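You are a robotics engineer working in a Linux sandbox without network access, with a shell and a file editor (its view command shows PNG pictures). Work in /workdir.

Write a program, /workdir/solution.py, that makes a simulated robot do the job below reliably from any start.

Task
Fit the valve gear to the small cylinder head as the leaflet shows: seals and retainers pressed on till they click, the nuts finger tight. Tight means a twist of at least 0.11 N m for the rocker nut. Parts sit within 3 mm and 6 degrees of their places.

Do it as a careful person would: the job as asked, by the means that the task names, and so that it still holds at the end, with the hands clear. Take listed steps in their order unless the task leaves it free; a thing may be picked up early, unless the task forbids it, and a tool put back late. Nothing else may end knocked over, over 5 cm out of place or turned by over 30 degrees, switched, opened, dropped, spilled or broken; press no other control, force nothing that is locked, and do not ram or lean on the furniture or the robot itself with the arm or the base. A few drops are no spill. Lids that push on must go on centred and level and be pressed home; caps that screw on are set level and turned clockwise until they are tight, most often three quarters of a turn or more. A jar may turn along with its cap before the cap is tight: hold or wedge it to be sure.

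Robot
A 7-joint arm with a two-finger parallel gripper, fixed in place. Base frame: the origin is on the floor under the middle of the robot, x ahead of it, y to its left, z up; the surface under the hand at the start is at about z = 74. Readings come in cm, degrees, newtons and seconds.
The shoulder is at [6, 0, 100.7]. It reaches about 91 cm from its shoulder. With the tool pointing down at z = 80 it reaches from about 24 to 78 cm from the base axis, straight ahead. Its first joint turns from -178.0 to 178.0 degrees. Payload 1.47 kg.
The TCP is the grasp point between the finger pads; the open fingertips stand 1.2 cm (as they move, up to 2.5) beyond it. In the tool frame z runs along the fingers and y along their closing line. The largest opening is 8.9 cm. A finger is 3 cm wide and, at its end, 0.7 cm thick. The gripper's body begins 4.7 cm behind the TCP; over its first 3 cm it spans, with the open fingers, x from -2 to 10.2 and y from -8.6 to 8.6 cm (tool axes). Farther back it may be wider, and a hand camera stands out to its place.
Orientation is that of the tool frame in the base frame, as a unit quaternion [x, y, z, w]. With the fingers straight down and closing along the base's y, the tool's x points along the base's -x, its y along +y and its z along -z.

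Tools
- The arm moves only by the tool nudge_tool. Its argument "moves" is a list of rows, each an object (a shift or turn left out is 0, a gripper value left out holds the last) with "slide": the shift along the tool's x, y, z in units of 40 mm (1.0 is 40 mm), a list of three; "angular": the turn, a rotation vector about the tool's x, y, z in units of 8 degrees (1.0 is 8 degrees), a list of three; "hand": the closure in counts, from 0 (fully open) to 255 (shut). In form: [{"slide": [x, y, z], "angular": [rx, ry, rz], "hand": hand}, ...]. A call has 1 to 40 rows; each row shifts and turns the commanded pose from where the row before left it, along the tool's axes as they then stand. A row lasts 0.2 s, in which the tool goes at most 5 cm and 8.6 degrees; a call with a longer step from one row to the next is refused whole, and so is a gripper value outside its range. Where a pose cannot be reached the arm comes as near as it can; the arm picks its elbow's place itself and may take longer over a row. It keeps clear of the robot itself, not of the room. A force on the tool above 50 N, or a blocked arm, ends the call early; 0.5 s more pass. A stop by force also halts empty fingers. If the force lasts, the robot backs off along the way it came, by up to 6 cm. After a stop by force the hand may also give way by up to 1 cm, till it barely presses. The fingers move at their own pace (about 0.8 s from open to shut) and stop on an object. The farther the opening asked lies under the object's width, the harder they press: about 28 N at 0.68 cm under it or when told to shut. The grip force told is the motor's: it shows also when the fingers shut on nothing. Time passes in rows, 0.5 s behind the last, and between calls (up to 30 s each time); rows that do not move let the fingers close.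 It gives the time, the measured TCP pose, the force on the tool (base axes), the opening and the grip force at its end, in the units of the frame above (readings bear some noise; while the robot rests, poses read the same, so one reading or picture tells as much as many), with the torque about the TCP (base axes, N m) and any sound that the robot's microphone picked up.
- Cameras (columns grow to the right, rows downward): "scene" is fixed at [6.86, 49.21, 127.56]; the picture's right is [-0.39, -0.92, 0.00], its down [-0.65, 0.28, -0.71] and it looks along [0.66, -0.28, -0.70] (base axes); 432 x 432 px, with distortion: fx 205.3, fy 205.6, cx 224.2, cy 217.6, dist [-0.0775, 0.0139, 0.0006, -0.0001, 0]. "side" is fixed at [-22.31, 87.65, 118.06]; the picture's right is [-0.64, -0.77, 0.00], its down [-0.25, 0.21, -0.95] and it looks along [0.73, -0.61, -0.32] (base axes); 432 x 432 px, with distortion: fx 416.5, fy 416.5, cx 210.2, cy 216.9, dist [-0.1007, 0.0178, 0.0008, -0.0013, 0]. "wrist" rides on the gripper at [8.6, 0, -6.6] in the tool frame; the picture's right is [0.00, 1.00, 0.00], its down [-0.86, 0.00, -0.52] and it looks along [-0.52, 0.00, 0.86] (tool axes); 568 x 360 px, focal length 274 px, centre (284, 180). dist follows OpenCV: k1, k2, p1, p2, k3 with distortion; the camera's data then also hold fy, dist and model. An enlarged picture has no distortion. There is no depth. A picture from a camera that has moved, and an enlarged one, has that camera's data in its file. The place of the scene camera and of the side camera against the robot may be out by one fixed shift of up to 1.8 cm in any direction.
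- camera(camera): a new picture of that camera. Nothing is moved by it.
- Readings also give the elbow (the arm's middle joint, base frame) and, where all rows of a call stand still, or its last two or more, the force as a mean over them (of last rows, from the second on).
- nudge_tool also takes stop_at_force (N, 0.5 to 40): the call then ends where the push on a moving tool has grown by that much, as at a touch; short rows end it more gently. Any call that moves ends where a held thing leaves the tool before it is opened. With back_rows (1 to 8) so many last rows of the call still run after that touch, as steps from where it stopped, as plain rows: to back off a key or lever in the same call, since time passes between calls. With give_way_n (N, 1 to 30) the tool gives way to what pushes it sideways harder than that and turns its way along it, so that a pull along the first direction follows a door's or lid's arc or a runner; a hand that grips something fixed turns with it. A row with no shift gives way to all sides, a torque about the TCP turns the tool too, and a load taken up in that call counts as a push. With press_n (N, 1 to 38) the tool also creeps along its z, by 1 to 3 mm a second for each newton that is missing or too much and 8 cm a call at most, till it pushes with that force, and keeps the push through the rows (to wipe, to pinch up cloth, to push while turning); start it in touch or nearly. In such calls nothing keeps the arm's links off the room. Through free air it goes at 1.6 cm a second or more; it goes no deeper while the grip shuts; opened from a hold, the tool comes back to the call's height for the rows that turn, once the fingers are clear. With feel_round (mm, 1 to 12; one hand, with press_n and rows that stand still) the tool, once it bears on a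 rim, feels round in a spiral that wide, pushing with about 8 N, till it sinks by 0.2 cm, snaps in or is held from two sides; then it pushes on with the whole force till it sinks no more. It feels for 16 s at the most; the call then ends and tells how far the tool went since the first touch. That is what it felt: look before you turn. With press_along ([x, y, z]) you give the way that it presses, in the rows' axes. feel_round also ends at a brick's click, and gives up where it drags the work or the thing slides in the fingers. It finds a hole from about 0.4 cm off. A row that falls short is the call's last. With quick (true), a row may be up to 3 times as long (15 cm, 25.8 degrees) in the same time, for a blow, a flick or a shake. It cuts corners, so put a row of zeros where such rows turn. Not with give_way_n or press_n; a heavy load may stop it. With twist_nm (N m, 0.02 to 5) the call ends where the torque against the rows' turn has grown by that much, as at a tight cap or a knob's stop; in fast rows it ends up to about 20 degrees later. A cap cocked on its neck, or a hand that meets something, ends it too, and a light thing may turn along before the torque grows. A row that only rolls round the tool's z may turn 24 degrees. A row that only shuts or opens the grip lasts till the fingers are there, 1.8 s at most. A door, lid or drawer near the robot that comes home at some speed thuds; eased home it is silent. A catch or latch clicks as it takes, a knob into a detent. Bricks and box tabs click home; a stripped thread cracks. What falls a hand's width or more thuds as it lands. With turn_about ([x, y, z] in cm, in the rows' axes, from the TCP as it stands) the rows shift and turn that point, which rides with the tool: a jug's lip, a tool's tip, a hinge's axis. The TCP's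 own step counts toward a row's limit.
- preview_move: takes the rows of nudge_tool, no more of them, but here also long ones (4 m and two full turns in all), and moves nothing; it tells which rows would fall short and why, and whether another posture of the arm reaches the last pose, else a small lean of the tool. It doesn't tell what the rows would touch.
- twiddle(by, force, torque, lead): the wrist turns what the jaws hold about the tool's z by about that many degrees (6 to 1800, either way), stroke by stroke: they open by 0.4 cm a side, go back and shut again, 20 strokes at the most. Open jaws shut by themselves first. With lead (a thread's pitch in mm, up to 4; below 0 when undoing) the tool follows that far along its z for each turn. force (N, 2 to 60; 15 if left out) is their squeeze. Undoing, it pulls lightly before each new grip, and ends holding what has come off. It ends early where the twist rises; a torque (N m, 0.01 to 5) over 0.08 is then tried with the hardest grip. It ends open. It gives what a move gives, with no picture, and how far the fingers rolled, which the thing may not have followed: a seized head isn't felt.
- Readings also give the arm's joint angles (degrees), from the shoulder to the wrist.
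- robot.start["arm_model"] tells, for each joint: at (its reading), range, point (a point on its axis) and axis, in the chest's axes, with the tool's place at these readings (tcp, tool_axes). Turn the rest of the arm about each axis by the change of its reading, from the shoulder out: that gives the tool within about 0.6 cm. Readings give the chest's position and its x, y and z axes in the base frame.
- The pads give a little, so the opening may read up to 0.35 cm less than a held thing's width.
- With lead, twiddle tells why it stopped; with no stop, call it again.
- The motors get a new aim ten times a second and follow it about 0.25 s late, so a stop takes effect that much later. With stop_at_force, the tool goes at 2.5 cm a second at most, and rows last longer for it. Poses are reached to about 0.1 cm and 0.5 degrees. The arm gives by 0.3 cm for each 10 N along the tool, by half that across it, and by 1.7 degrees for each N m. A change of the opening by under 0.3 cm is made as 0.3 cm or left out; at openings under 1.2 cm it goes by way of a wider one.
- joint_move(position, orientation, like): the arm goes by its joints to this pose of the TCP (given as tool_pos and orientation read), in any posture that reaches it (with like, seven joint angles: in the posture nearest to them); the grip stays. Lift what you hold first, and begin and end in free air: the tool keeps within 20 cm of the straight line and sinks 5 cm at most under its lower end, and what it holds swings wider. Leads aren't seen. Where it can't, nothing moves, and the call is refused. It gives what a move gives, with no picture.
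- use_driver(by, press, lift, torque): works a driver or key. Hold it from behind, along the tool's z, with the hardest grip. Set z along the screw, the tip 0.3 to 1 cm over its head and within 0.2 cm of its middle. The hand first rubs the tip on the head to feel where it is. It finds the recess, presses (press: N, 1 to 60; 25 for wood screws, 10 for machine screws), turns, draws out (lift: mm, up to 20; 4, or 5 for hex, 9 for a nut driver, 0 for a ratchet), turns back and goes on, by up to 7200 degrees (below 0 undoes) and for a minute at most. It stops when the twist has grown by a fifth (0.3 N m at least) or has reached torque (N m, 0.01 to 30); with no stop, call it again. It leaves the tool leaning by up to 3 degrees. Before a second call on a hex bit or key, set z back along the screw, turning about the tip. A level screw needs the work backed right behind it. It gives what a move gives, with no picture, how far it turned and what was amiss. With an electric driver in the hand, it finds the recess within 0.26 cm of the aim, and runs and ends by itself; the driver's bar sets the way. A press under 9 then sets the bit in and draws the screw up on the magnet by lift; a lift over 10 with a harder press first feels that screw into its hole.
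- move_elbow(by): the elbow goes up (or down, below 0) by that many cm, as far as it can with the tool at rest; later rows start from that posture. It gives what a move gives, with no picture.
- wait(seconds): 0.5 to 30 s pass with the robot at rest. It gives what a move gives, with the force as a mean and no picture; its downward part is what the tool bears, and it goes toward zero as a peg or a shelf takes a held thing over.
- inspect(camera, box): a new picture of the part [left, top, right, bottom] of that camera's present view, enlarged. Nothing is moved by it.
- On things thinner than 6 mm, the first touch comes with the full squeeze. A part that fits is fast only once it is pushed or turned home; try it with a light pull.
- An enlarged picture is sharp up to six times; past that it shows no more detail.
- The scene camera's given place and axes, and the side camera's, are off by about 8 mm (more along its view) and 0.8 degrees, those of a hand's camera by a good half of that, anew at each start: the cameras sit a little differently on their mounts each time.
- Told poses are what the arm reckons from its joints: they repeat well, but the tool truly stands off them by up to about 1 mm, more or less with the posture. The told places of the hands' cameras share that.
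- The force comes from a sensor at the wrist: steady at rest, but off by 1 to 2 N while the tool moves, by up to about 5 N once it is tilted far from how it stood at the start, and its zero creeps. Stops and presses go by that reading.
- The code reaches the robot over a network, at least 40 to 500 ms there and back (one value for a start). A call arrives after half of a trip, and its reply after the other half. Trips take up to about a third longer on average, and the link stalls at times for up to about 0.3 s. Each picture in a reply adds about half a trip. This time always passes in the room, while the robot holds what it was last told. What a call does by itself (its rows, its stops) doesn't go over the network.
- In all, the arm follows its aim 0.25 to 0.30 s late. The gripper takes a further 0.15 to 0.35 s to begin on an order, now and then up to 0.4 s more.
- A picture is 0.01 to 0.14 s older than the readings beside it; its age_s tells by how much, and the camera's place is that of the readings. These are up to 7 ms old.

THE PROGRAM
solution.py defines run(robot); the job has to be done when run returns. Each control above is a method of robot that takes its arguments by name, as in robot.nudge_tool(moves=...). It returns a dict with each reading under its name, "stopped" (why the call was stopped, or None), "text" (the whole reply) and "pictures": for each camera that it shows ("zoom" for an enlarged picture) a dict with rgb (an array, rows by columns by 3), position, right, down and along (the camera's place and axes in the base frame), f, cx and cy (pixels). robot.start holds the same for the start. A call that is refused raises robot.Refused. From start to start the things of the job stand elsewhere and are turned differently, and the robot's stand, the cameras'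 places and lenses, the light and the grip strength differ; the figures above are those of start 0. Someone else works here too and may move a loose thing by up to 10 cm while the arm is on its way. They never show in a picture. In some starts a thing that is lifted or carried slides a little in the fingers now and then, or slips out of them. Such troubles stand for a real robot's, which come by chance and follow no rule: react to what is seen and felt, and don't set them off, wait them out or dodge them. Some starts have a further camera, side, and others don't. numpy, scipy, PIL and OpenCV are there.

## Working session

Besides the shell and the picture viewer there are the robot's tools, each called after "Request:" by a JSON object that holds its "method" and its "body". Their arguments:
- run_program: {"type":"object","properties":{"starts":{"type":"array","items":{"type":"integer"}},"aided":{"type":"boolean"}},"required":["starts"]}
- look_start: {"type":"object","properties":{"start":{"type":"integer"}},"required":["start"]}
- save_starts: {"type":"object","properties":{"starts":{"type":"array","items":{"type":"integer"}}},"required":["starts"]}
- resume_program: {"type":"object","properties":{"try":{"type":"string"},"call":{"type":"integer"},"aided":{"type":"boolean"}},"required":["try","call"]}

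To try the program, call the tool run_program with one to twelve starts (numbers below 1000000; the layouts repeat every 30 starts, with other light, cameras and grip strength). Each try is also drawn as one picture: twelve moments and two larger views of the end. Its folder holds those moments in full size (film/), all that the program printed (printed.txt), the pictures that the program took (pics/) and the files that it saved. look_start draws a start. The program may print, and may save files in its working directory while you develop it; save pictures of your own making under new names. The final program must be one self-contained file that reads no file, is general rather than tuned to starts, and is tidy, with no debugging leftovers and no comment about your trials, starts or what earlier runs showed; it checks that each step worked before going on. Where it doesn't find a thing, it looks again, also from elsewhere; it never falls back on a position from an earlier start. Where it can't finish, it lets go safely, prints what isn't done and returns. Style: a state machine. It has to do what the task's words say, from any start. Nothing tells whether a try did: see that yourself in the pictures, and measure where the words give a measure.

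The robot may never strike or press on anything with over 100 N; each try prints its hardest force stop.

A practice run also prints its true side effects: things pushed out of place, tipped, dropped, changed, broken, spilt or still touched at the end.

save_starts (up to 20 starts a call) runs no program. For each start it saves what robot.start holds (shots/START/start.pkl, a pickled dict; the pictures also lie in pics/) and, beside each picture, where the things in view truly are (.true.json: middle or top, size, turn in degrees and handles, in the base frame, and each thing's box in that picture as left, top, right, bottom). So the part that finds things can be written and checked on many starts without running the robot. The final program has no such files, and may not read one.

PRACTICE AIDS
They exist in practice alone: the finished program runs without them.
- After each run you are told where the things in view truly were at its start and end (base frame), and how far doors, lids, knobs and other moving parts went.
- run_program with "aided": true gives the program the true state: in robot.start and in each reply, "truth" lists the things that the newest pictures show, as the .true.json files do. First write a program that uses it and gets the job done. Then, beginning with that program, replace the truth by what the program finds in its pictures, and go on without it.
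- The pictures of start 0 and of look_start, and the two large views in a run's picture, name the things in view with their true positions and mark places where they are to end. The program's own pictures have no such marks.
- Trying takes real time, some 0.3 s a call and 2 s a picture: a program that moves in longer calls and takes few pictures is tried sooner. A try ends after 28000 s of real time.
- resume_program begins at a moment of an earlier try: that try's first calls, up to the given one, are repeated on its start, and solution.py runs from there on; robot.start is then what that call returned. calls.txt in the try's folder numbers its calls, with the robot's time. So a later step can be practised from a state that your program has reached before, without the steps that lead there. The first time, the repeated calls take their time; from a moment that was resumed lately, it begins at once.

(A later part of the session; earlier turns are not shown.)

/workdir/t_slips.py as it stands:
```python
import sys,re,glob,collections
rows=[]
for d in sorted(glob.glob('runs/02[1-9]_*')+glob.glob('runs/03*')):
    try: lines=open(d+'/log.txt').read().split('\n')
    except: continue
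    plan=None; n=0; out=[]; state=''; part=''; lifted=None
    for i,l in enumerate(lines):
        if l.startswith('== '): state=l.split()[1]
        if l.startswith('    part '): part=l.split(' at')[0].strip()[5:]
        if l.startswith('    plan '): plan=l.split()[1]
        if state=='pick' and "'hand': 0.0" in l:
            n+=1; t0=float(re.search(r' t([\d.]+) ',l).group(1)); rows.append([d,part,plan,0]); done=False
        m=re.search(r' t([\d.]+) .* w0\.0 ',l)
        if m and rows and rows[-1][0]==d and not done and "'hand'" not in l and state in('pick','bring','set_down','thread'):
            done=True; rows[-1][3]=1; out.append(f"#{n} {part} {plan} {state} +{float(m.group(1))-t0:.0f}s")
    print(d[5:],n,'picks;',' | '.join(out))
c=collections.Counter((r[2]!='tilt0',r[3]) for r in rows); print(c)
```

Request:
{"method": "run_program", "body": {"starts": [80,61,70,85,63,68,73,87,88,69,62,64]}}

```text
start 80: the program ran to its end; ended at 1875 s after 907 calls; force stops 0; side effects: none; picture: runs/026_start80/film.png
truly, at the start (base frame, cm): checking spring middle [34.3, 41.4, 77.0], turned 152.0 degrees; rocker arm middle [49.9, 19.8, 74.8], turned -61.0 degrees; checking spring middle [46.3, 67.6, 76.2], turned 35.0 degrees; rocker arm middle [86.0, 25.0, 74.8], turned -15.0 degrees; checking spring middle [31.7, 61.7, 76.2], turned 40.0 degrees; rocker arm middle [68.2, -1.6, 74.8], turned -97.0 degrees; checking spring middle [56.8, 13.0, 76.2], turned -41.0 degrees; rocker arm middle [85.1, -13.5, 74.8], turned 151.0 degrees; stem seal middle [52.2, 15.3, 74.7], turned 115.0 degrees; spring retainer middle [34.6, 50.3, 75.8], turned -45.0 degrees; rocker nut middle [77.8, 7.2, 75.6], turned -10.0 degrees; stem seal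 middle [44.7, 26.0, 74.7], turned 31.0 degrees; spring retainer middle [38.4, 46.4, 75.8], turned -45.0 degrees; rocker nut middle [82.4, -3.3, 75.6], turned 164.0 degrees; stem seal middle [30.2, 57.0, 74.7], turned 31.0 degrees; spring retainer middle [42.2, 42.6, 75.8], turned -45.0 degrees
truly, at the end (base frame, cm): checking spring middle [63.9, 24.4, 82.8], turned 137.0 degrees; rocker arm middle [70.2, 22.6, 86.6], turned -45.0 degrees; checking spring middle [59.8, 28.5, 82.8], turned 19.0 degrees; rocker arm middle [62.0, 30.7, 86.6], turned -45.0 degrees; checking spring middle [55.6, 32.6, 82.8], turned 25.0 degrees; rocker arm middle [66.1, 26.7, 86.6], turned -45.0 degrees; checking spring middle [67.9, 20.3, 82.8], turned -10.0 degrees; rocker arm middle [57.9, 34.8, 86.6], turned -45.0 degrees; stem seal middle [67.9, 20.3, 82.3], turned 158.0 degrees; spring retainer middle [55.6, 32.6, 85.1], turned -60.0 degrees; rocker nut middle [66.5, 27.1, 88.4], turned -62.0 degrees; stem seal middle [63.8, 24.4, 82.3], turned 46.0 degrees; spring retainer middle [59.7, 28.5, 85.1], turned -45.0 degrees; rocker nut middle [62.4, 31.2, 88.4], turned -65.0 degrees; stem seal middle [59.7, 28.5, 82.3], turned 16.0 degrees; spring retainer middle [63.8, 24.4, 85.1], turned -45.0 degrees
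The valve gear is fitted.
END left 0 calls 907 pics 130 t 1875.3

start 61: the program ran to its end; ended at 1901 s after 848 calls; force stops 0; side effects: none; picture: runs/026_start61/film.png
truly, at the start (base frame, cm): checking spring middle [51.2, 37.3, 76.2], turned 161.0 degrees; rocker arm middle [82.6, 11.3, 74.8], turned 3.0 degrees; checking spring middle [38.8, 52.6, 76.2], turned -14.0 degrees; rocker arm middle [84.6, 1.3, 74.8], turned 101.0 degrees; checking spring middle [30.8, 48.6, 76.2], turned -133.0 degrees; rocker arm middle [78.1, -7.8, 75.6], turned -43.0 degrees; checking spring middle [38.6, 10.2, 76.2], turned 130.0 degrees; rocker arm middle [84.3, -21.5, 74.8], turned 151.0 degrees; stem seal middle [32.1, 14.1, 74.7], turned -96.0 degrees; spring retainer middle [27.5, 36.1, 75.8], turned -45.0 degrees; rocker nut middle [52.1, 0.4, 74.8], turned 152.0 degrees; stem seal middle [27.1, 15.2, 74.7], turned 52.0 degrees; spring retainer middle [31.3, 32.3, 75.8], turned -45.0 degrees; rocker nut middle [45.9, -2.0, 74.8], turned 68.0 degrees; stem seal middle [60.9, 23.6, 74.7], turned -128.0 degrees; spring retainer middle [35.1, 28.5, 75.8], turned -45.0 degrees
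truly, at the end (base frame, cm): checking spring middle [56.7, 10.2, 82.8], turned 161.0 degrees; rocker arm middle [63.1, 8.3, 86.6], turned -45.0 degrees; checking spring middle [52.7, 14.3, 82.8], turned -29.0 degrees; rocker arm middle [54.9, 16.5, 86.6], turned -45.0 degrees; checking spring middle [48.6, 18.4, 82.8], turned -149.0 degrees; rocker arm middle [59.0, 12.4, 86.6], turned -45.0 degrees; checking spring middle [60.8, 6.1, 82.8], turned 160.0 degrees; rocker arm middle [50.8, 20.6, 86.6], turned -45.0 degrees; stem seal middle [60.8, 6.0, 82.3], turned -95.0 degrees; spring retainer middle [48.5, 18.4, 85.1], turned -60.0 degrees; rocker nut middle [59.4, 12.8, 88.4], turned 59.0 degrees; stem seal middle [52.6, 14.3, 82.3], turned 157.0 degrees; spring retainer middle [52.6, 14.3, 85.1], turned -45.0 degrees; rocker nut middle [55.3, 17.0, 88.4], turned 180.0 degrees; stem seal middle [56.7, 10.2, 82.3], turned -127.0 degrees; spring retainer middle [56.7, 10.2, 85.1], turned -46.0 degrees
The valve gear is fitted.
END left 0 calls 848 pics 117 t 1900.5

start 70: the program ran to its end; ended at 1989 s after 931 calls; force stops 0; side effects: none; picture: runs/026_start70/film.png
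truly, at the start (base frame, cm): checking spring middle [47.6, 48.4, 75.3], turned 144.0 degrees; rocker arm middle [88.2, -5.1, 74.8], turned -167.0 degrees; checking spring middle [35.9, 20.7, 76.2], turned 167.0 degrees; rocker arm middle [64.6, -19.3, 74.8], turned 40.0 degrees; checking spring middle [36.2, 11.9, 76.2], turned -112.0 degrees; rocker arm middle [80.8, -0.3, 75.2], turned -61.0 degrees; checking spring middle [53.2, -1.9, 76.2], turned 167.0 degrees; rocker arm middle [75.2, -8.1, 75.6], turned -10.0 degrees; stem seal middle [46.2, 5.7, 74.7], turned 105.0 degrees; spring retainer middle [40.1, 36.6, 75.8], turned -39.0 degrees; rocker nut middle [61.3, -6.9, 74.8], turned 38.0 degrees; stem seal middle [49.0, 22.4, 75.5], turned -92.0 degrees; spring retainer middle [44.3, 33.2, 75.8], turned -39.0 degrees; rocker nut middle [71.3, -25.0, 74.8], turned 98.0 degrees; stem seal middle [43.7, 15.3, 74.7], turned -113.0 degrees; spring retainer middle [48.5, 29.7, 75.8], turned -39.0 degrees
truly, at the end (base frame, cm): checking spring middle [55.6, 11.4, 82.8], turned -132.0 degrees; rocker arm middle [57.8, 13.6, 86.6], turned -45.0 degrees; checking spring middle [59.7, 7.3, 82.8], turned 179.0 degrees; rocker arm middle [62.0, 9.5, 86.6], turned -45.0 degrees; checking spring middle [63.8, 3.1, 82.8], turned -83.0 degrees; rocker arm middle [66.1, 5.4, 86.6], turned -45.0 degrees; checking spring middle [67.9, -1.0, 82.8], turned -148.0 degrees; rocker arm middle [70.2, 1.3, 86.6], turned -45.0 degrees; stem seal middle [67.9, -1.0, 82.3], turned 135.0 degrees; spring retainer middle [55.6, 11.3, 85.1], turned -40.0 degrees; rocker nut middle [70.6, 1.7, 88.4], turned 120.0 degrees; spring retainer middle [59.7, 7.2, 85.1], turned -40.0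 degrees; rocker nut middle [58.3, 14.0, 88.4], turned 118.0 degrees; stem seal middle [63.8, 3.1, 82.3], turned -87.0 degrees; spring retainer middle [63.8, 3.1, 85.1], turned -40.0 degrees; rocker nut middle [66.5, 5.8, 88.4], turned 117.0 degrees
The valve gear is fitted.
END left 0 calls 931 pics 133 t 1989.2

start 85: the program ran to its end; ended at 1980 s after 884 calls; force stops 0; side effects: none; picture: runs/026_start85/film.png
truly, at the start (base frame, cm): checking spring middle [19.1, 79.5, 76.2], turned -162.0 degrees; rocker arm middle [68.6, 24.3, 75.2], turned -39.0 degrees; checking spring middle [29.6, 30.6, 76.2], turned 30.0 degrees; rocker arm middle [63.2, 13.3, 75.6], turned -147.0 degrees; checking spring middle [24.3, 41.2, 76.2], turned 123.0 degrees; rocker arm middle [78.4, 11.6, 74.8], turned -93.0 degrees; checking spring middle [3.3, 64.1, 76.2], turned 150.0 degrees; rocker arm middle [42.0, 18.2, 74.8], turned -134.0 degrees; stem seal middle [7.8, 51.6, 74.7], turned -141.0 degrees; spring retainer middle [13.4, 64.4, 75.8], turned -45.0 degrees; rocker nut middle [46.8, 13.2, 74.8], turned 88.0 degrees; stem seal middle [32.4, 34.8, 74.7], turned -82.0 degrees; spring retainer middle [17.2, 60.6, 75.8], turned -45.0 degrees; rocker nut middle [68.5, 15.3, 75.6], turned 8.0 degrees; stem seal middle [29.8, 65.7, 74.7], turned 110.0 degrees; spring retainer middle [21.0, 56.8, 75.8], turned -45.0 degrees
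truly, at the end (base frame, cm): checking spring middle [38.5, 42.6, 82.8], turned 136.0 degrees; rocker arm middle [44.9, 40.8, 86.6], turned -45.0 degrees; checking spring middle [46.8, 34.4, 82.8], turned 30.0 degrees; rocker arm middle [40.8, 44.9, 86.6], turned -45.0 degrees; checking spring middle [34.4, 46.7, 82.8], turned 108.0 degrees; rocker arm middle [36.7, 49.0, 86.6], turned -45.0 degrees; checking spring middle [42.6, 38.5, 82.8], turned 105.0 degrees; rocker arm middle [49.0, 36.7, 86.6], turned -45.0 degrees; stem seal middle [34.4, 46.7, 82.3], turned 3.0 degrees; spring retainer middle [34.4, 46.7, 85.1], turned -90.0 degrees; rocker nut middle [45.3, 41.2, 88.4], turned -178.0 degrees; stem seal middle [42.6, 38.5, 82.3], turned -113.0 degrees; spring retainer middle [38.5, 42.6, 85.1], turned -105.0 degrees; rocker nut middle [37.1, 49.4, 88.4], turned 116.0 degrees; stem seal middle [38.5, 42.6, 82.3], turned 94.0 degrees; spring retainer middle [42.6, 38.5, 85.1], turned -105.0 degrees
The valve gear is fitted.
END left 0 calls 884 pics 126 t 1979.7

start 63: the program ran to its end; ended at 2368 s after 964 calls; force stops 0; side effects: none; picture: runs/026_start63/film.png
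truly, at the start (base frame, cm): checking spring middle [57.8, 6.0, 77.0], turned 40.0 degrees; rocker arm middle [70.6, -45.0, 75.3], turned -113.0 degrees; checking spring middle [46.3, 14.3, 77.0], turned 78.0 degrees; rocker arm middle [43.0, -45.8, 74.8], turned -129.0 degrees; checking spring middle [48.3, -13.7, 76.2], turned -99.0 degrees; rocker arm middle [41.8, -29.2, 74.8], turned 174.0 degrees; checking spring middle [48.6, 25.4, 76.2], turned -73.0 degrees; rocker arm middle [55.9, -57.1, 75.6], turned 167.0 degrees; stem seal middle [45.7, -6.4, 74.7], turned -111.0 degrees; spring retainer middle [52.7, 17.5, 75.8], turned -88.0 degrees; rocker nut middle [65.6, -50.9, 75.6], turned 129.0 degrees; spring retainer middle [52.9, 12.1, 75.8], turned -88.0 degrees; rocker nut middle [64.0, -54.3, 75.6], turned -90.0 degrees; stem seal middle [66.9, 11.3, 74.7], turned 164.0 degrees; spring retainer middle [53.2, 6.7, 75.8], turned -88.0 degrees; rocker nut middle [43.9, -56.7, 74.8], turned 176.0 degrees
truly, at the end (base frame, cm): checking spring middle [57.2, -22.8, 82.8], turned 40.0 degrees; rocker arm middle [60.5, -17.1, 86.6], turned -91.0 degrees; checking spring middle [57.3, -17.0, 82.8], turned 63.0 degrees; rocker arm middle [60.4, -22.9, 86.6], turned -90.0 degrees; checking spring middle [57.2, -28.6, 82.8], turned -54.0 degrees; rocker arm middle [60.4, -28.7, 86.6], turned -91.0 degrees; checking spring middle [57.3, -11.2, 82.8], turned -104.0 degrees; rocker arm middle [60.5, -11.3, 86.6], turned -91.0 degrees; stem seal middle [57.1, -28.6, 82.3], turned -99.0 degrees; spring retainer middle [57.3, -11.2, 85.1], turned -105.0 degrees; rocker nut middle [61.1, -11.3, 88.4], turned 70.0 degrees; spring retainer middle [57.2, -17.0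, 85.1], turned -133.0 degrees; rocker nut middle [60.9, -28.7, 88.4], turned 130.0 degrees; spring retainer middle [57.2, -22.8, 85.1], turned -89.0 degrees; rocker nut middle [61.0, -22.9, 88.4], turned 69.0 degrees; spring retainer middle [57.1, -28.6, 85.1], turned -87.0 degrees
Setback: the retainer has slipped.
Setback: the rocker arm has slipped.
The valve gear is fitted.
END left 0 calls 964 pics 149 t 2366.7

start 68: the program ran to its end; ended at 2129 s after 917 calls; force stops 0; side effects: none; picture: runs/026_start68/film.png
truly, at the start (base frame, cm): checking spring middle [-0.4, 54.5, 76.2], turned 1.0 degrees; rocker arm middle [63.7, 28.3, 74.8], turned 91.0 degrees; checking spring middle [27.8, 71.1, 76.2], turned 88.0 degrees; rocker arm middle [80.1, 13.5, 74.8], turned -141.0 degrees; checking spring middle [2.4, 58.7, 76.2], turned -42.0 degrees; rocker arm middle [73.7, 5.8, 74.8], turned -174.0 degrees; checking spring middle [33.7, 25.6, 76.2], turned 19.0 degrees; rocker arm middle [64.5, -7.1, 74.8], turned 105.0 degrees; stem seal middle [16.7, 73.0, 74.7], turned -115.0 degrees; spring retainer middle [13.4, 57.3, 75.8], turned -45.0 degrees; rocker nut middle [45.5, 9.8, 74.8], turned 29.0 degrees; stem seal middle [22.5, 32.7, 74.7], turned -145.0 degrees; spring retainer middle [17.2, 53.5, 75.8], turned -45.0 degrees; rocker nut middle [36.7, 19.8, 74.8], turned -27.0 degrees; stem seal middle [29.7, 70.2, 74.8], turned 133.0 degrees; spring retainer middle [21.0, 49.7, 75.8], turned -45.0 degrees
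truly, at the end (base frame, cm): checking spring middle [38.6, 35.6, 82.8], turned -44.0 degrees; rocker arm middle [49.0, 29.6, 86.6], turned -45.0 degrees; checking spring middle [34.5, 39.7, 82.8], turned 59.0 degrees; rocker arm middle [40.8, 37.8, 86.6], turned -45.0 degrees; checking spring middle [42.7, 31.5, 82.8], turned -87.0 degrees; rocker arm middle [44.9, 33.7, 86.6], turned -45.0 degrees; checking spring middle [46.8, 27.4, 82.8], turned 50.0 degrees; rocker arm middle [36.7, 41.9, 86.6], turned -45.0 degrees; stem seal middle [34.4, 39.6, 82.3], turned -8.0 degrees; spring retainer middle [34.4, 39.6, 85.1], turned -90.0 degrees; rocker nut middle [41.2, 38.2, 88.4], turned -61.0 degrees; stem seal middle [42.6, 31.5, 82.3], turned -159.0 degrees; spring retainer middle [38.5, 35.5, 85.1], turned -105.0 degrees; rocker nut middle [49.4, 30.0, 88.4], turned 115.0 degrees; spring retainer middle [42.6, 31.5, 85.1], turned -46.0 degrees; rocker nut middle [37.1, 42.3, 88.4], turned -64.0 degrees
The valve gear is fitted.
END left 0 calls 911 pics 133 t 2128.1

start 73: the program ran to its end; ended at 1887 s after 905 calls; force stops 0; side effects: none; picture: runs/026_start73/film.png
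truly, at the start (base frame, cm): checking spring middle [34.4, 36.3, 77.0], turned 36.0 degrees; rocker arm middle [75.6, -2.8, 75.0], turned -75.0 degrees; checking spring middle [29.1, 63.9, 76.2], turned -45.0 degrees; rocker arm middle [91.8, -8.4, 74.8], turned 109.0 degrees; checking spring middle [25.0, 45.5, 77.0], turned 75.0 degrees; rocker arm middle [76.4, 19.7, 75.6], turned 157.0 degrees; checking spring middle [49.6, 57.9, 76.2], turned 56.0 degrees; rocker arm middle [83.9, 13.8, 75.6], turned 8.0 degrees; stem seal middle [15.7, 50.2, 74.7], turned 9.0 degrees; spring retainer middle [27.5, 50.3, 75.8], turned -45.0 degrees; rocker nut middle [67.5, 4.3, 74.8], turned -48.0 degrees; stem seal middle [41.6, 26.5, 74.7], turned 123.0 degrees; spring retainer middle [31.3, 46.5, 75.8], turned -45.0 degrees; rocker nut middle [77.3, 12.2, 75.6], turned -145.0 degrees; stem seal middle [36.6, 22.5, 74.7], turned -111.0 degrees; spring retainer middle [35.2, 42.6, 75.8], turned -45.0 degrees
truly, at the end (base frame, cm): checking spring middle [60.9, 20.3, 82.8], turned 36.0 degrees; rocker arm middle [55.0, 30.7, 86.6], turned -45.0 degrees; checking spring middle [52.7, 28.4, 82.8], turned -75.0 degrees; rocker arm middle [50.8, 34.8, 86.6], turned -45.0 degrees; checking spring middle [48.6, 32.6, 82.8], turned 61.0 degrees; rocker arm middle [63.2, 22.6, 86.6], turned -45.0 degrees; checking spring middle [56.8, 24.4, 82.8], turned 35.0 degrees; rocker arm middle [59.1, 26.6, 86.6], turned -45.0 degrees; stem seal middle [48.6, 32.6, 82.3], turned -22.0 degrees; spring retainer middle [48.6, 32.6, 85.1], turned -60.0 degrees; rocker nut middle [63.6, 23.0, 88.4], turned 55.0 degrees; stem seal middle [56.8, 24.4, 82.3], turned 108.0 degrees; spring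 retainer middle [52.7, 28.5, 85.1], turned -45.0 degrees; rocker nut middle [55.3, 31.2, 88.4], turned 59.0 degrees; stem seal middle [52.7, 28.5, 82.3], turned -94.0 degrees; spring retainer middle [56.8, 24.4, 85.1], turned -45.0 degrees
The valve gear is fitted.
END left 0 calls 905 pics 133 t 1886.7

start 87: the program ran to its end; ended at 2272 s after 1101 calls; force stops 0; side effects: none; picture: runs/026_start87/film.png
truly, at the start (base frame, cm): checking spring middle [45.9, 47.2, 76.2], turned -25.0 degrees; rocker arm middle [58.7, 14.5, 74.8], turned 89.0 degrees; checking spring middle [42.6, 57.7, 77.0], turned -46.0 degrees; rocker arm middle [23.3, 10.1, 75.2], turned 74.0 degrees; checking spring middle [23.6, 47.5, 76.2], turned -123.0 degrees; rocker arm middle [42.7, 4.2, 75.6], turned -6.0 degrees; checking spring middle [28.9, 39.6, 76.2], turned 9.0 degrees; rocker arm middle [41.8, -18.3, 74.8], turned -141.0 degrees; stem seal middle [48.4, 61.2, 74.7], turned -176.0 degrees; spring retainer middle [35.0, 66.1, 75.8], turned -90.0 degrees; rocker nut middle [51.2, 1.0, 74.8], turned -41.0 degrees; stem seal middle [51.1, 73.4, 74.7], turned 143.0 degrees; spring retainer middle [35.0, 60.7, 75.8], turned -90.0 degrees; rocker nut middle [25.5, -14.9, 74.8], turned 1.0 degrees; stem seal middle [22.1, 55.2, 74.7], turned -136.0 degrees; spring retainer middle [35.0, 55.3, 75.8], turned -90.0 degrees
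truly, at the end (base frame, cm): checking spring middle [37.5, 27.1, 82.8], turned -72.0 degrees; rocker arm middle [40.7, 21.3, 86.6], turned -90.0 degrees; checking spring middle [37.5, 38.7, 82.8], turned -106.0 degrees; rocker arm middle [40.7, 27.2, 86.6], turned -90.0 degrees; checking spring middle [37.5, 32.9, 82.8], turned 163.0 degrees; rocker arm middle [40.6, 32.9, 86.6], turned -90.0 degrees; checking spring middle [37.5, 21.4, 82.8], turned -51.0 degrees; rocker arm middle [40.6, 38.7, 86.6], turned -90.0 degrees; stem seal middle [37.5, 38.7, 82.3], turned 139.0 degrees; spring retainer middle [37.5, 38.7, 85.1], turned -132.0 degrees; rocker nut middle [41.3, 32.9, 88.4], turned -43.0 degrees; stem seal middle [37.5, 32.9, 82.3], turned 86.0 degrees; spring retainer middle [37.5, 32.9, 85.1], turned -149.0 degrees; rocker nut middle [41.3, 38.7, 88.4], turned 134.0 degrees; stem seal middle [37.5, 27.1, 82.3], turned -152.0 degrees; spring retainer middle [37.5, 27.1, 85.1], turned -148.0 degrees
Setback: something is in the way above the post.
The valve gear is fitted.
END left 0 calls 1099 pics 157 t 2271.6

start 88: the program ran to its end; ended at 1916 s after 858 calls; force stops 0; side effects: none; picture: runs/026_start88/film.png
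truly, at the start (base frame, cm): checking spring middle [70.9, 27.4, 76.2], turned 48.0 degrees; rocker arm middle [44.4, -25.8, 75.2], turned 30.0 degrees; checking spring middle [55.4, 17.4, 76.2], turned 55.0 degrees; rocker arm middle [41.8, -10.8, 74.8], turned 11.0 degrees; checking spring middle [48.1, 3.3, 76.2], turned -49.0 degrees; rocker arm middle [58.4, -20.3, 75.6], turned -159.0 degrees; checking spring middle [49.3, 11.9, 76.2], turned 27.0 degrees; rocker arm middle [59.8, -43.8, 74.8], turned -88.0 degrees; stem seal middle [52.5, 36.8, 75.5], turned 70.0 degrees; spring retainer middle [57.8, 41.3, 75.8], turned -93.0 degrees; rocker nut middle [48.8, -9.1, 74.8], turned -10.0 degrees; stem seal middle [52.6, 27.5, 75.5], turned -179.0 degrees; spring retainer middle [57.5, 35.9, 75.8], turned -93.0 degrees; rocker nut middle [47.4, -3.8, 74.8], turned 2.0 degrees; stem seal middle [43.8, 9.0, 74.7], turned -127.0 degrees; spring retainer middle [57.3, 30.5, 75.8], turned -93.0 degrees
truly, at the end (base frame, cm): checking spring middle [57.4, 8.7, 82.8], turned 17.0 degrees; rocker arm middle [60.6, 2.9, 86.6], turned -90.0 degrees; checking spring middle [57.4, 2.9, 82.8], turned 11.0 degrees; rocker arm middle [60.6, -8.7, 86.6], turned -90.0 degrees; checking spring middle [57.4, -2.9, 82.8], turned -94.0 degrees; rocker arm middle [60.6, -2.9, 86.6], turned -90.0 degrees; checking spring middle [57.4, -8.7, 82.8], turned 12.0 degrees; rocker arm middle [60.6, 8.7, 86.6], turned -90.0 degrees; stem seal middle [57.4, 8.7, 82.3], turned 54.0 degrees; spring retainer middle [57.4, 8.7, 85.1], turned -137.0 degrees; rocker nut middle [61.2, 2.9, 88.4], turned 14.0 degrees; stem seal middle [57.4, 2.9, 82.3], turned -178.0 degrees; spring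 retainer middle [57.4, 2.9, 85.1], turned -136.0 degrees; rocker nut middle [61.2, -8.7, 88.4], turned 11.0 degrees; stem seal middle [57.4, -2.9, 82.3], turned -140.0 degrees; spring retainer middle [57.4, -2.9, 85.1], turned -136.0 degrees
The valve gear is fitted.
END left 0 calls 858 pics 125 t 1915.3

start 69: the program ran to its end; ended at 1883 s after 904 calls; force stops 0; side effects: none; picture: runs/026_start69/film.png
truly, at the start (base frame, cm): checking spring middle [42.9, -34.1, 77.0], turned -48.0 degrees; rocker arm middle [8.0, -48.1, 74.8], turned 122.0 degrees; checking spring middle [47.2, -11.4, 76.2], turned -76.0 degrees; rocker arm middle [-5.5, -74.4, 75.6], turned 16.0 degrees; checking spring middle [55.5, -43.7, 76.2], turned 38.0 degrees; rocker arm middle [8.3, -62.7, 75.6], turned 20.0 degrees; checking spring middle [32.5, -30.5, 77.0], turned -40.0 degrees; rocker arm middle [-14.4, -67.0, 74.8], turned 114.0 degrees; stem seal middle [13.1, -40.4, 74.7], turned 125.0 degrees; spring retainer middle [46.7, -24.0, 75.8], turned -135.0 degrees; rocker nut middle [9.9, -54.9, 74.8], turned 156.0 degrees; stem seal middle [30.2, -22.0, 74.7], turned -9.0 degrees; spring retainer middle [42.9, -27.8, 75.8], turned -135.0 degrees; rocker nut middle [17.4, -70.3, 74.8], turned -47.0 degrees; stem seal middle [46.4, -46.4, 74.7], turned 2.0 degrees; spring retainer middle [39.1, -31.6, 75.8], turned -135.0 degrees
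truly, at the end (base frame, cm): checking spring middle [29.1, -45.0, 82.8], turned -49.0 degrees; rocker arm middle [19.0, -59.5, 86.6], turned -135.0 degrees; checking spring middle [24.9, -49.1, 82.8], turned -107.0 degrees; rocker arm middle [27.2, -51.3, 86.6], turned -135.0 degrees; checking spring middle [20.9, -53.2, 82.8], turned 38.0 degrees; rocker arm middle [23.1, -55.4, 86.6], turned -135.0 degrees; checking spring middle [16.8, -57.3, 82.8], turned -40.0 degrees; rocker arm middle [31.3, -47.3, 86.6], turned -135.0 degrees; stem seal middle [16.7, -57.2, 82.3], turned 149.0 degrees; spring retainer middle [29.1, -45.0, 85.1], turned -151.0 degrees; rocker nut middle [27.6, -51.8, 88.4], turned 27.0 degrees; stem seal middle [24.9, -49.1, 82.3], turned -8.0 degrees; spring retainer middle [24.9, -49.1, 85.1], turned -150.0 degrees; rocker nut middle [23.5, -55.8, 88.4], turned 88.0 degrees; stem seal middle [20.8, -53.1, 82.3], turned 1.0 degrees; spring retainer middle [20.8, -53.1, 85.1], turned -135.0 degrees
The valve gear is fitted.
END left 0 calls 888 pics 128 t 1883.0

start 62: the program ran to its end; ended at 1845 s after 847 calls; force stops 0; side effects: none; picture: runs/026_start62/film.png
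truly, at the start (base frame, cm): checking spring middle [39.3, 51.2, 76.2], turned -142.0 degrees; rocker arm middle [74.4, 12.1, 74.8], turned -68.0 degrees; checking spring middle [50.0, 37.7, 76.2], turned 53.0 degrees; rocker arm middle [72.1, -13.1, 75.6], turned 131.0 degrees; checking spring middle [23.6, 22.2, 76.2], turned 24.0 degrees; rocker arm middle [52.6, 0.9, 74.8], turned 138.0 degrees; checking spring middle [16.2, 36.8, 77.0], turned -9.0 degrees; rocker arm middle [62.2, -14.0, 75.1], turned -155.0 degrees; stem seal middle [29.4, 51.1, 74.7], turned 142.0 degrees; spring retainer middle [20.4, 43.2, 75.8], turned -45.0 degrees; rocker nut middle [64.3, -3.6, 75.6], turned -180.0 degrees; stem seal middle [37.8, 11.8, 74.7], turned -29.0 degrees; spring retainer middle [24.3, 39.4, 75.8], turned -45.0 degrees; rocker nut middle [75.6, -3.3, 75.6], turned -38.0 degrees; stem seal middle [32.6, 23.6, 74.7], turned -178.0 degrees; spring retainer middle [28.1, 35.6, 75.8], turned -45.0 degrees
truly, at the end (base frame, cm): checking spring middle [49.8, 17.3, 82.8], turned -157.0 degrees; rocker arm middle [52.0, 19.5, 86.6], turned -45.0 degrees; checking spring middle [53.8, 13.2, 82.8], turned 54.0 degrees; rocker arm middle [43.8, 27.7, 86.6], turned -45.0 degrees; checking spring middle [41.5, 25.5, 82.8], turned 25.0 degrees; rocker arm middle [56.1, 15.4, 86.6], turned -45.0 degrees; checking spring middle [45.6, 21.3, 82.8], turned -35.0 degrees; rocker arm middle [47.9, 23.6, 86.6], turned -45.0 degrees; stem seal middle [41.5, 25.5, 82.3], turned -138.0 degrees; spring retainer middle [41.5, 25.5, 85.1], turned -75.0 degrees; rocker nut middle [52.4, 20.0, 88.4], turned 55.0 degrees; stem seal middle [49.7, 17.3, 82.3], turned -1.0 degrees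; spring retainer middle [45.6, 21.4, 85.1], turned -45.0 degrees; rocker nut middle [44.2, 28.2, 88.4], turned -64.0 degrees; stem seal middle [45.6, 21.4, 82.3], turned -120.0 degrees; spring retainer middle [49.7, 17.3, 85.1], turned -45.0 degrees
The valve gear is fitted.
END left 0 calls 847 pics 121 t 1844.7

start 64: the program ran to its end; ended at 2060 s after 929 calls; force stops 0; side effects: none; picture: runs/026_start64/film.png
truly, at the start (base frame, cm): checking spring middle [53.6, 17.1, 76.2], turned -12.0 degrees; rocker arm middle [48.5, -15.1, 75.3], turned -94.0 degrees; checking spring middle [78.6, 26.8, 76.2], turned -65.0 degrees; rocker arm middle [63.3, -43.8, 74.8], turned -61.0 degrees; checking spring middle [56.6, 27.5, 77.0], turned 46.0 degrees; rocker arm middle [71.6, -24.0, 75.3], turned 101.0 degrees; checking spring middle [52.3, 0.0, 76.2], turned 147.0 degrees; rocker arm middle [56.2, -45.3, 74.8], turned 169.0 degrees; stem seal middle [49.4, 22.5, 74.7], turned -1.0 degrees; spring retainer middle [61.1, 45.0, 75.8], turned -89.0 degrees; rocker nut middle [48.8, 4.4, 74.8], turned 69.0 degrees; stem seal middle [48.0, 34.3, 74.7], turned 29.0 degrees; spring retainer middle [61.2, 39.6, 75.8], turned -89.0 degrees; rocker nut middle [80.9, -32.9, 74.8], turned -42.0 degrees; stem seal middle [48.2, 44.7, 74.7], turned 162.0 degrees; spring retainer middle [61.3, 34.2, 75.8], turned -89.0 degrees
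truly, at the end (base frame, cm): checking spring middle [62.4, 7.9, 82.8], turned -71.0 degrees; rocker arm middle [65.5, -3.7, 86.6], turned -90.0 degrees; checking spring middle [62.4, 13.7, 82.8], turned -73.0 degrees; rocker arm middle [65.5, 7.9, 86.6], turned -90.0 degrees; checking spring middle [62.3, -3.7, 82.8], turned 16.0 degrees; rocker arm middle [65.5, 2.1, 86.6], turned -91.0 degrees; checking spring middle [62.3, 2.1, 82.8], turned 116.0 degrees; rocker arm middle [65.5, 13.7, 86.6], turned -90.0 degrees; stem seal middle [62.2, -3.7, 82.3], turned -31.0 degrees; spring retainer middle [62.3, 13.7, 85.1], turned -134.0 degrees; rocker nut middle [66.0, -3.7, 88.4], turned 12.0 degrees; stem seal middle [62.3, 2.1, 82.3], turned -16.0 degrees; spring retainer middle [62.3, 7.9, 85.1], turned -149.0 degrees; rocker nut middle [66.1, 13.7, 88.4], turned 73.0 degrees; stem seal middle [62.3, 7.9, 82.3], turned 147.0 degrees; spring retainer middle [62.3, 2.1, 85.1], turned -150.0 degrees
Setback: there is no way to the next place.
Setback: there is no way to the next place.
The valve gear is fitted.
END left 0 calls 924 pics 129 t 2059.2
```

```bash
cd /workdir; python3 t_slips.py | grep 026; grep -c . /tmp/slipsim.txt; grep -v " OK " /tmp/slipsim.txt | cut -c1-700; for d in runs/026_*; do echo "$d: snaps $(grep -c "heard.*snap" $d/log.txt) tight $(grep -c 'torque asked' $d/log.txt) refused $(grep -c REFUSED $d/log.txt) take_off $(grep -c '== take_off' $d/log.txt) put_back $(grep -c '== put_back' $d/log.txt) look_round $(grep -c '== look_round' $d/log.txt) survey $(grep -c '== survey' $d/log.txt) feel $(grep -c "feel_round" $d/log.txt) heard: $(grep -o "'heard': '[^']*'" $d/log.txt | sort | uniq -c | tr -s ' \n' ' ') maxF $(grep -o 'F\[[^]]*\]' $d/log.txt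 | tr -d 'F[]' | awk -F, '{f=sqrt($1*$1+$2*$2+$3*$3); if(f>m)m=f} END{print m}')"; done
```

```text
026_start61 29 picks; 
026_start62 29 picks; 
026_start63 34 picks; #11 retainer/up tilt0 bring +3s | #15 rocker arm/up tilt0 bring +4s
026_start64 34 picks; 
026_start68 32 picks; 
026_start69 30 picks; 
026_start70 32 picks; 
026_start73 33 picks; 
026_start80 33 picks; 
026_start85 32 picks; 
026_start87 38 picks; 
026_start88 29 picks; 
90
6 FAIL picks30 t1808 cpu31 [drop nut/side [ 8. -6.]] <Setback: the nut has slipped.> NOPLAN(nut/side[ 8. -6.] y-31 r59) [drop nut/side [ -1. -47.]] <Setback: the nut has slipped.> <Stopped, as it got no further after many attempts. Not done: nut 4.>
18 FAIL picks35 t2094 cpu34 [drop spring/side [-11.  9.]] <Setback: the spring has slipped.> [drop nut/side [-20. -34.]] <Setback: the nut has slipped.> [drop nut/side [ -8. -32.]] <Setback: the nut has slipped.> nut/side:t45y-6>-29 nut/up:t0y13 [drop nut/side [ 9. -9.]] <Setback: the nut has slipped.> NOPLAN(nut/side[ 9. -9.] y137 r63) <Stopped, as it got no further after many attempts. Not done: nut 4.>
19 FAIL picks36 t2085 cpu39 [drop retain/down [-7. 17.]] <Setback: the retainer has slipped.> [drop nut/side [-14. -8.]] <Setback: the nut has slipped.> [drop nut/side [ 13. -11.]] <Setback: the nut has slipped.> nut/side:t-20y-92>-20 nut/side:t45y32>-29 nut/up:t0y17 [drop nut/up [ 2. 14.]] <Setback: the nut has slipped.> NOPLAN(nut/up[ 2. 14.] y96 r60) <Stopped, as it got no further after many attempts. Not done: nut 4.>
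22 FAIL picks39 t2167 cpu38 [drop rocker/down [-10. -1.]] <Setback: the rocker arm has slipped.> [drop rocker/side [-12.  0.]] <Setback: the rocker arm has slipped.> [drop nut/up [ 5. -34.]] <Setback: the nut has slipped.> [drop nut/up [ 8. 12.]] <Setback: the nut has slipped.> NOPLAN(nut/up[ 8. 12.] y-103 r66) <Stopped, as it got no further after many attempts. Not done: nut 4.>
28 FAIL picks27 t1625 cpu8 [drop yellow/up [ -5. -35.]] <Setback: the yellow seal has slipped.> [drop retain/down [ 0. 15.]] <Setback: the retainer has slipped.> [drop retain/down [-9. -2.]] <Setback: the retainer has slipped.> NOWAY(pick q[-2, -26, 0, 151, 0, 36, 0] to r44 z86 y2 ikTrue) <Setback: there is no way to the next place.> retain/up:t0y10 [drop retain/down [-6. 28.]] <Setback: the retainer has slipped.> NOWAY(pick q[-14, -15, -1, 138, 22, 50, -76] to r44 z86 y2 ikTrue) <Setback: there is no way to the next place.> NOWAY(pick q[10, -15, 1, 138, -22, 50, 77] to r44 z86 y2 ikTrue) <Setback: there is no way to the next place.> NOWAY(pick q[-2, -26, 0, 151, 0, 36, 0] to r44 z86 y2 ikTr
28 FAIL picks25 t1591 cpu32 [drop spring/side [-12. 15.]] <Setback: the spring has slipped.> [drop rocker/side [-19. -45.]] <Setback: the rocker arm has slipped.> rocker/up:t0y3 [drop rocker/up [ 8. -1.]] <Setback: the rocker arm has slipped.> NOPLAN(rocker/up[ 8. -1.] y-97 r62) rocker/up:t0y-29>0 rocker/up:t0y-134 <Stopped, as it got no further after many attempts. Not done: rocker ar>
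27 FAIL picks16 t1048 cpu140 [drop retain/down [8. 3.]] <Setback: the retainer has slipped.> NOPLAN(retain/down[8. 3.] y-122 r54) <Stopped, as it got no further after many attempts. Not done: retainer >
29 FAIL picks34 t2188 cpu35 [drop yellow/up [-15. 26.]] <Setback: the yellow seal has slipped.> [drop yellow/side [-3. 20.]] <Setback: the yellow seal has slipped.> yellow/up:t0y-4 [drop yellow/side [-0. 19.]] <Setback: the yellow seal has slipped.> yellow/side:t0y46>0 yellow/side:t-25y-90>47 yellow/up:t0y7 [drop spring/side [-9. 24.]] <Setback: the spring has slipped.> [drop retain/down [-2. 33.]] <Setback: the retainer has slipped.> [drop retain/up [-1. 31.]] <Setback: the retainer has slipped.> [drop retain/down [-13. 19.]] <Setback: the retainer has slipped.> retain/down:t55y6>-35 retain/up:t0y3 [drop rocker/down [11. -2.]] <Setback: the rocker arm has slipped.> NOPLAN(rocker/down[11. -2
runs/026_start61: snaps 8 tight 4 refused 0 take_off 0 put_back 0 look_round 0 survey 1 feel 2 heard:  8 'heard': 'snap'  maxF 5.47175
runs/026_start62: snaps 8 tight 4 refused 0 take_off 0 put_back 0 look_round 0 survey 1 feel 3 heard:  8 'heard': 'snap'  maxF 4.04969
runs/026_start63: snaps 8 tight 4 refused 0 take_off 0 put_back 0 look_round 1 survey 3 feel 2 heard:  8 'heard': 'snap' 1 'heard': 'thud'  maxF 4.32319
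runs/026_start64: snaps 8 tight 4 refused 5 take_off 0 put_back 2 look_round 0 survey 1 feel 3 heard:  8 'heard': 'snap'  maxF 5.15558
runs/026_start68: snaps 8 tight 4 refused 6 take_off 0 put_back 0 look_round 0 survey 1 feel 0 heard:  8 'heard': 'snap'  maxF 5.79741
runs/026_start69: snaps 8 tight 4 refused 16 take_off 0 put_back 1 look_round 0 survey 1 feel 3 heard:  8 'heard': 'snap'  maxF 10.4005
runs/026_start70: snaps 8 tight 4 refused 0 take_off 0 put_back 0 look_round 1 survey 1 feel 5 heard:  8 'heard': 'snap'  maxF 7.88923
runs/026_start73: snaps 8 tight 4 refused 0 take_off 0 put_back 1 look_round 1 survey 1 feel 1 heard:  8 'heard': 'snap'  maxF 4.58803
runs/026_start80: snaps 8 tight 4 refused 0 take_off 0 put_back 1 look_round 1 survey 1 feel 5 heard:  8 'heard': 'snap'  maxF 5.60892
runs/026_start85: snaps 8 tight 4 refused 0 take_off 0 put_back 0 look_round 0 survey 1 feel 2 heard:  8 'heard': 'snap'  maxF 6.94046
runs/026_start87: snaps 8 tight 4 refused 2 take_off 0 put_back 7 look_round 1 survey 1 feel 5 heard:  8 'heard': 'snap'  maxF 11.4359
runs/026_start88: snaps 8 tight 4 refused 0 take_off 0 put_back 2 look_round 0 survey 1 feel 2 heard:  8 'heard': 'snap'  maxF 4.27668
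```

View /workdir/runs/026_start87/film.png

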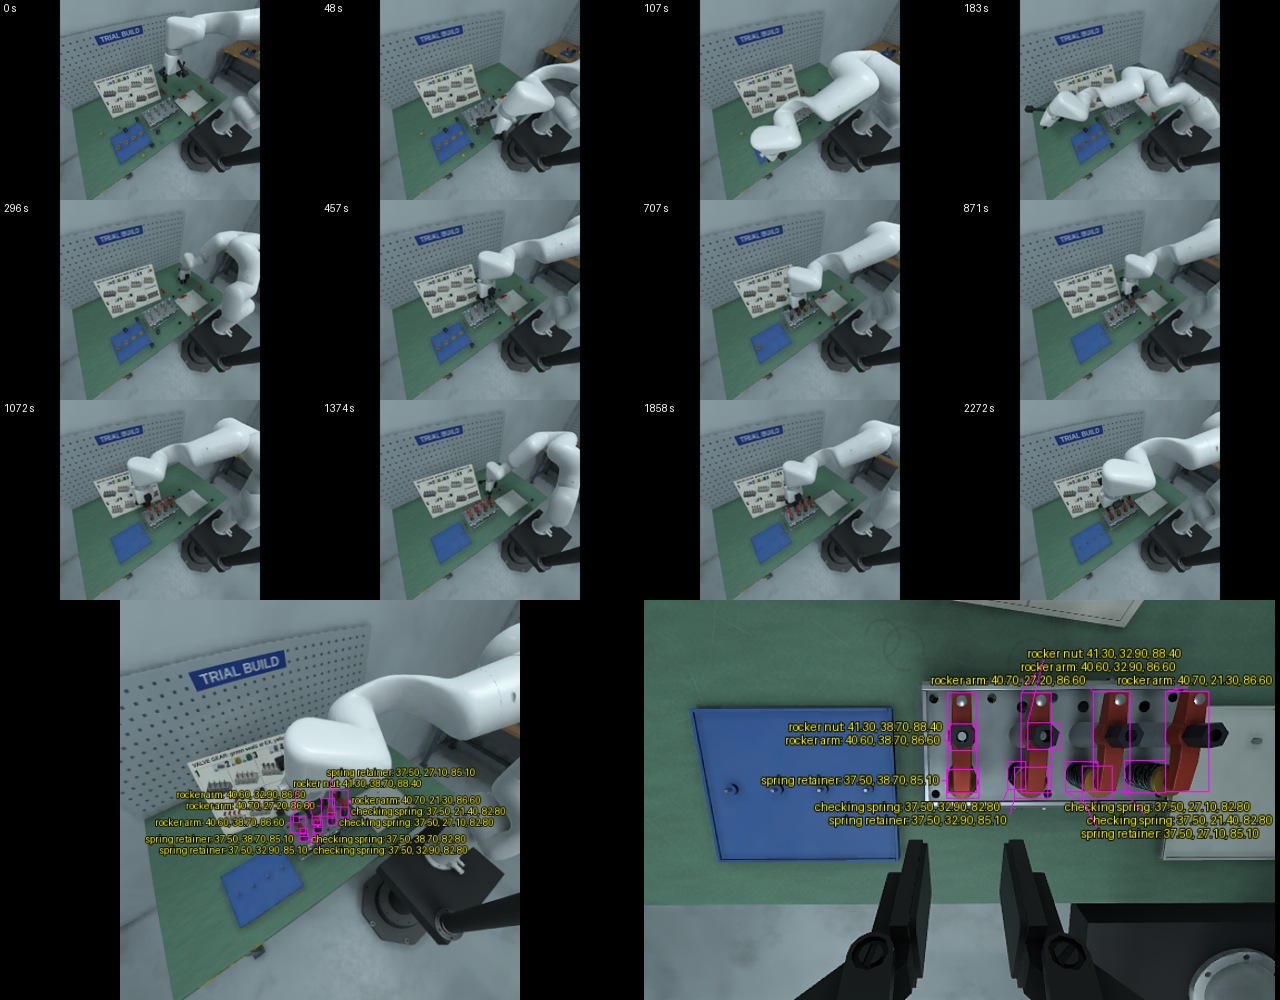

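```bash
cd /workdir && for s in 69 68 64 87; do echo "### $s"; grep -n -E "REFUSED|SETBACK" runs/026_start$s/log.txt | cut -c1-330; done; for s in 87 88 73 80 69; do echo "## $s"; grep -B3 "== put_back" runs/026_start$s/log.txt | grep -E "find_top|put_back|stop" | cut -c1-200; done
```

```text
### 69
33:    REFUSED joint_move it found no way there; nothing moved [-80. -37.   0. 158.   0.  41.   0.] from [ -72.6   11.4    4.    89.2   -0.8   79.4 -142.9]
35:    REFUSED joint_move it found no way there; nothing moved [-80. -37.   0. 158.   0.  41.   0.] from [-73.6 -13.1  -0.5 123.6  -1.   59.9 -70.8]
36:    REFUSED joint_move it found no way there; nothing moved [-80. -37.   0. 158.   0.  41.   0.] from [-73.6 -13.1  -0.5 123.6  -1.   59.9 -70.8]
37:    REFUSED joint_move it found no way there; nothing moved [-80. -37.   0. 158.   0.  41.   0.] from [-73.6 -13.1  -0.5 123.6  -1.   59.9 -70.8]
115:    REFUSED joint_move it found no way there; nothing moved [-42. -62.   0. 169.   0.  54.   0.] from [-70.8  16.7  -4.1  98.1   1.2  65.3 -30.3]
117:    REFUSED joint_move it found no way there; nothing moved [-42. -62.   0. 169.   0.  54.   0.] from [-54.8 -23.   -3.4 133.8  -0.1  59.7 -14.8]
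118:    REFUSED joint_move it found no way there; nothing moved [-42. -62.   0. 169.   0.  54.   0.] from [-54.8 -23.   -3.4 133.8  -0.1  59.7 -14.8]
119:    REFUSED joint_move it found no way there; nothing moved [-42. -62.   0. 169.   0.  54.   0.] from [-54.8 -23.   -3.4 133.8  -0.1  59.7 -14.8]
120:    REFUSED joint_move it found no way there; nothing moved [-61. -43.  -2. 157.  19.  60. -79.] from [-54.8 -23.   -3.4 133.8  -0.1  59.7 -14.8]
121:    REFUSED joint_move it found no way there; nothing moved [-61. -43.  -2. 157.  19.  60. -79.] from [-54.8 -23.   -3.4 133.8  -0.1  59.7 -14.8]
161:    REFUSED joint_move it found no way there; nothing moved [-63. -52.   0. 165.   0.  48.   0.] from [-64.7  11.   -4.5 105.7   1.2  62.9 -24.8]
163:    REFUSED joint_move it found no way there; nothing moved [-63. -52.   0. 165.   0.  48.   0.] from [-62.4 -20.5  -3.7 135.4  -0.1  55.3 -11.9]
164:    REFUSED joint_move it found no way there; nothing moved [-63. -52.   0. 165.   0.  48.   0.] from [-62.4 -20.5  -3.7 135.4  -0.1  55.3 -11.9]
165:    REFUSED joint_move it found no way there; nothing moved [-63. -52.   0. 165.   0.  48.   0.] from [-62.4 -20.5  -3.7 135.4  -0.1  55.3 -11.9]
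166:    REFUSED joint_move it found no way there; nothing moved [-80. -35.  -2. 153.  20.  56. -78.] from [-62.4 -20.5  -3.7 135.4  -0.1  55.3 -11.9]
167:    REFUSED joint_move it found no way there; nothing moved [-80. -35.  -2. 153.  20.  56. -78.] from [-62.4 -20.5  -3.7 135.4  -0.1  55.3 -11.9]
### 68
3:    REFUSED joint_move it found no way there; nothing moved [115. -31.  -0. 113.   0.  71.   0.] from [110.7  -1.9   4.2  94.    0.1  87.9 -65.1]
4:    REFUSED joint_move it found no way there; nothing moved [115. -31.  -0. 113.   0.  71.   0.] from [110.7  -1.9   4.2  94.    0.1  87.9 -65.1]
7:    REFUSED joint_move it found no way there; nothing moved [159. -31.   1. 113.   1.  71.  -0.] from [ 89.1  -8.1   0.5  89.4  26.2  91.4 -73.2]
8:    REFUSED joint_move it found no way there; nothing moved [124. -20.   1. 101.  13.  81. -37.] from [ 89.1  -8.1   0.5  89.4  26.2  91.4 -73.2]
9:    REFUSED joint_move it found no way there; nothing moved [135.  -8.  -1.  90.  26.  91. -73.] from [ 89.1  -8.1   0.5  89.4  26.2  91.4 -73.2]
11:    REFUSED joint_move it found no way there; nothing moved [135.  -8.  -1.  90.  26.  91. -73.] from [109.4  -8.2   2.6  89.4  26.3  91.5 -73.3]
### 64
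179:    REFUSED joint_move it found no way there; nothing moved [-24.  14.   3. 120.  31.  57.  58.] from [ -20.4    1.5    2.2  142.8   81.6   35.8 -125.2]
180:    REFUSED joint_move it found no way there; nothing moved [-24.  14.   3. 120.  31.  57.  58.] from [ -20.4    1.5    2.2  142.8   81.6   35.8 -125.2]
181:  SETBACK Setback: there is no way to the next place.
206:    REFUSED joint_move it found no way there; nothing moved [-24.  14.   3. 120.  31.  57.  58.] from [ -21.3    1.9    2.5  142.1   80.7   36.1 -125. ]
207:    REFUSED joint_move it found no way there; nothing moved [-24.  14.   3. 120.  31.  57.  58.] from [ -21.3    1.9    2.5  142.1   80.7   36.1 -125. ]
208:  SETBACK Setback: there is no way to the next place.
213:    REFUSED joint_move it found no way there; nothing moved [ 12.   6.  -0. 160.  -0. -31.   0.] from [ -22.4  -11.9    1.9  140.6   62.4   42.6 -102.8]
### 87
1138:  SETBACK Setback: something is in the way above the post.
1195:    REFUSED joint_move it found no way there; nothing moved [-66. -63.  -3. 166.  16.  75. -84.] from [-20.3 -29.7   7.6 140.3   7.5  68.2 -19.6]
1196:    REFUSED joint_move it found no way there; nothing moved [-43. -46.   2. 153.  12.  71. -52.] from [-20.3 -29.7   7.6 140.3   7.5  68.2 -19.6]
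## 87
    find_top green seal shift(tool)[-0.22  0.06  0.  ] strength 2.38
== put_back c199 step3 visits7
    find_top nut shift(tool)[0.23 0.05 0.  ] strength 3.58
== put_back c804 step17 visits7
    find_top nut shift(tool)[ 0.42  0.02 -0.  ] strength 3.69
== put_back c832 step17 visits12
    find_top nut shift(tool)[ 0.22  0.01 -0.  ] strength 3.72
== put_back c905 step18 visits7
    find_top nut shift(tool)[ 0.48  0.04 -0.  ] strength 3.95
== put_back c935 step18 visits12
    c960 t1767.8 nudge{'stop_at_force': 15} p[ 1.21  2.88 15.82] w1.6 F[-0.1, -0.2, -0.7] 
== put_back c961 step18 visits18
    find_top nut shift(tool)[ 0.25  0.03 -0.  ] strength 3.96
== put_back c1042 step19 visits7
## 88
    find_top nut shift(tool)[ 0.23  0.05 -0.  ] strength 3.71
== put_back c664 step17 visits7
    find_top nut shift(tool)[ 0.27  0.04 -0.  ] strength 3.72
== put_back c691 step17 visits12
## 73
    find_top nut shift(tool)[ 0.49 -0.3  -0.  ] strength 2.00
== put_back c804 step18 visits10
## 80
    find_top nut shift(tool)[ 0.22 -0.01  0.  ] strength 3.80
== put_back c681 step16 visits7
## 69
    find_top nut shift(tool)[ 0.23 -0.02 -0.  ] strength 3.26
== put_back c836 step19 visits10
```

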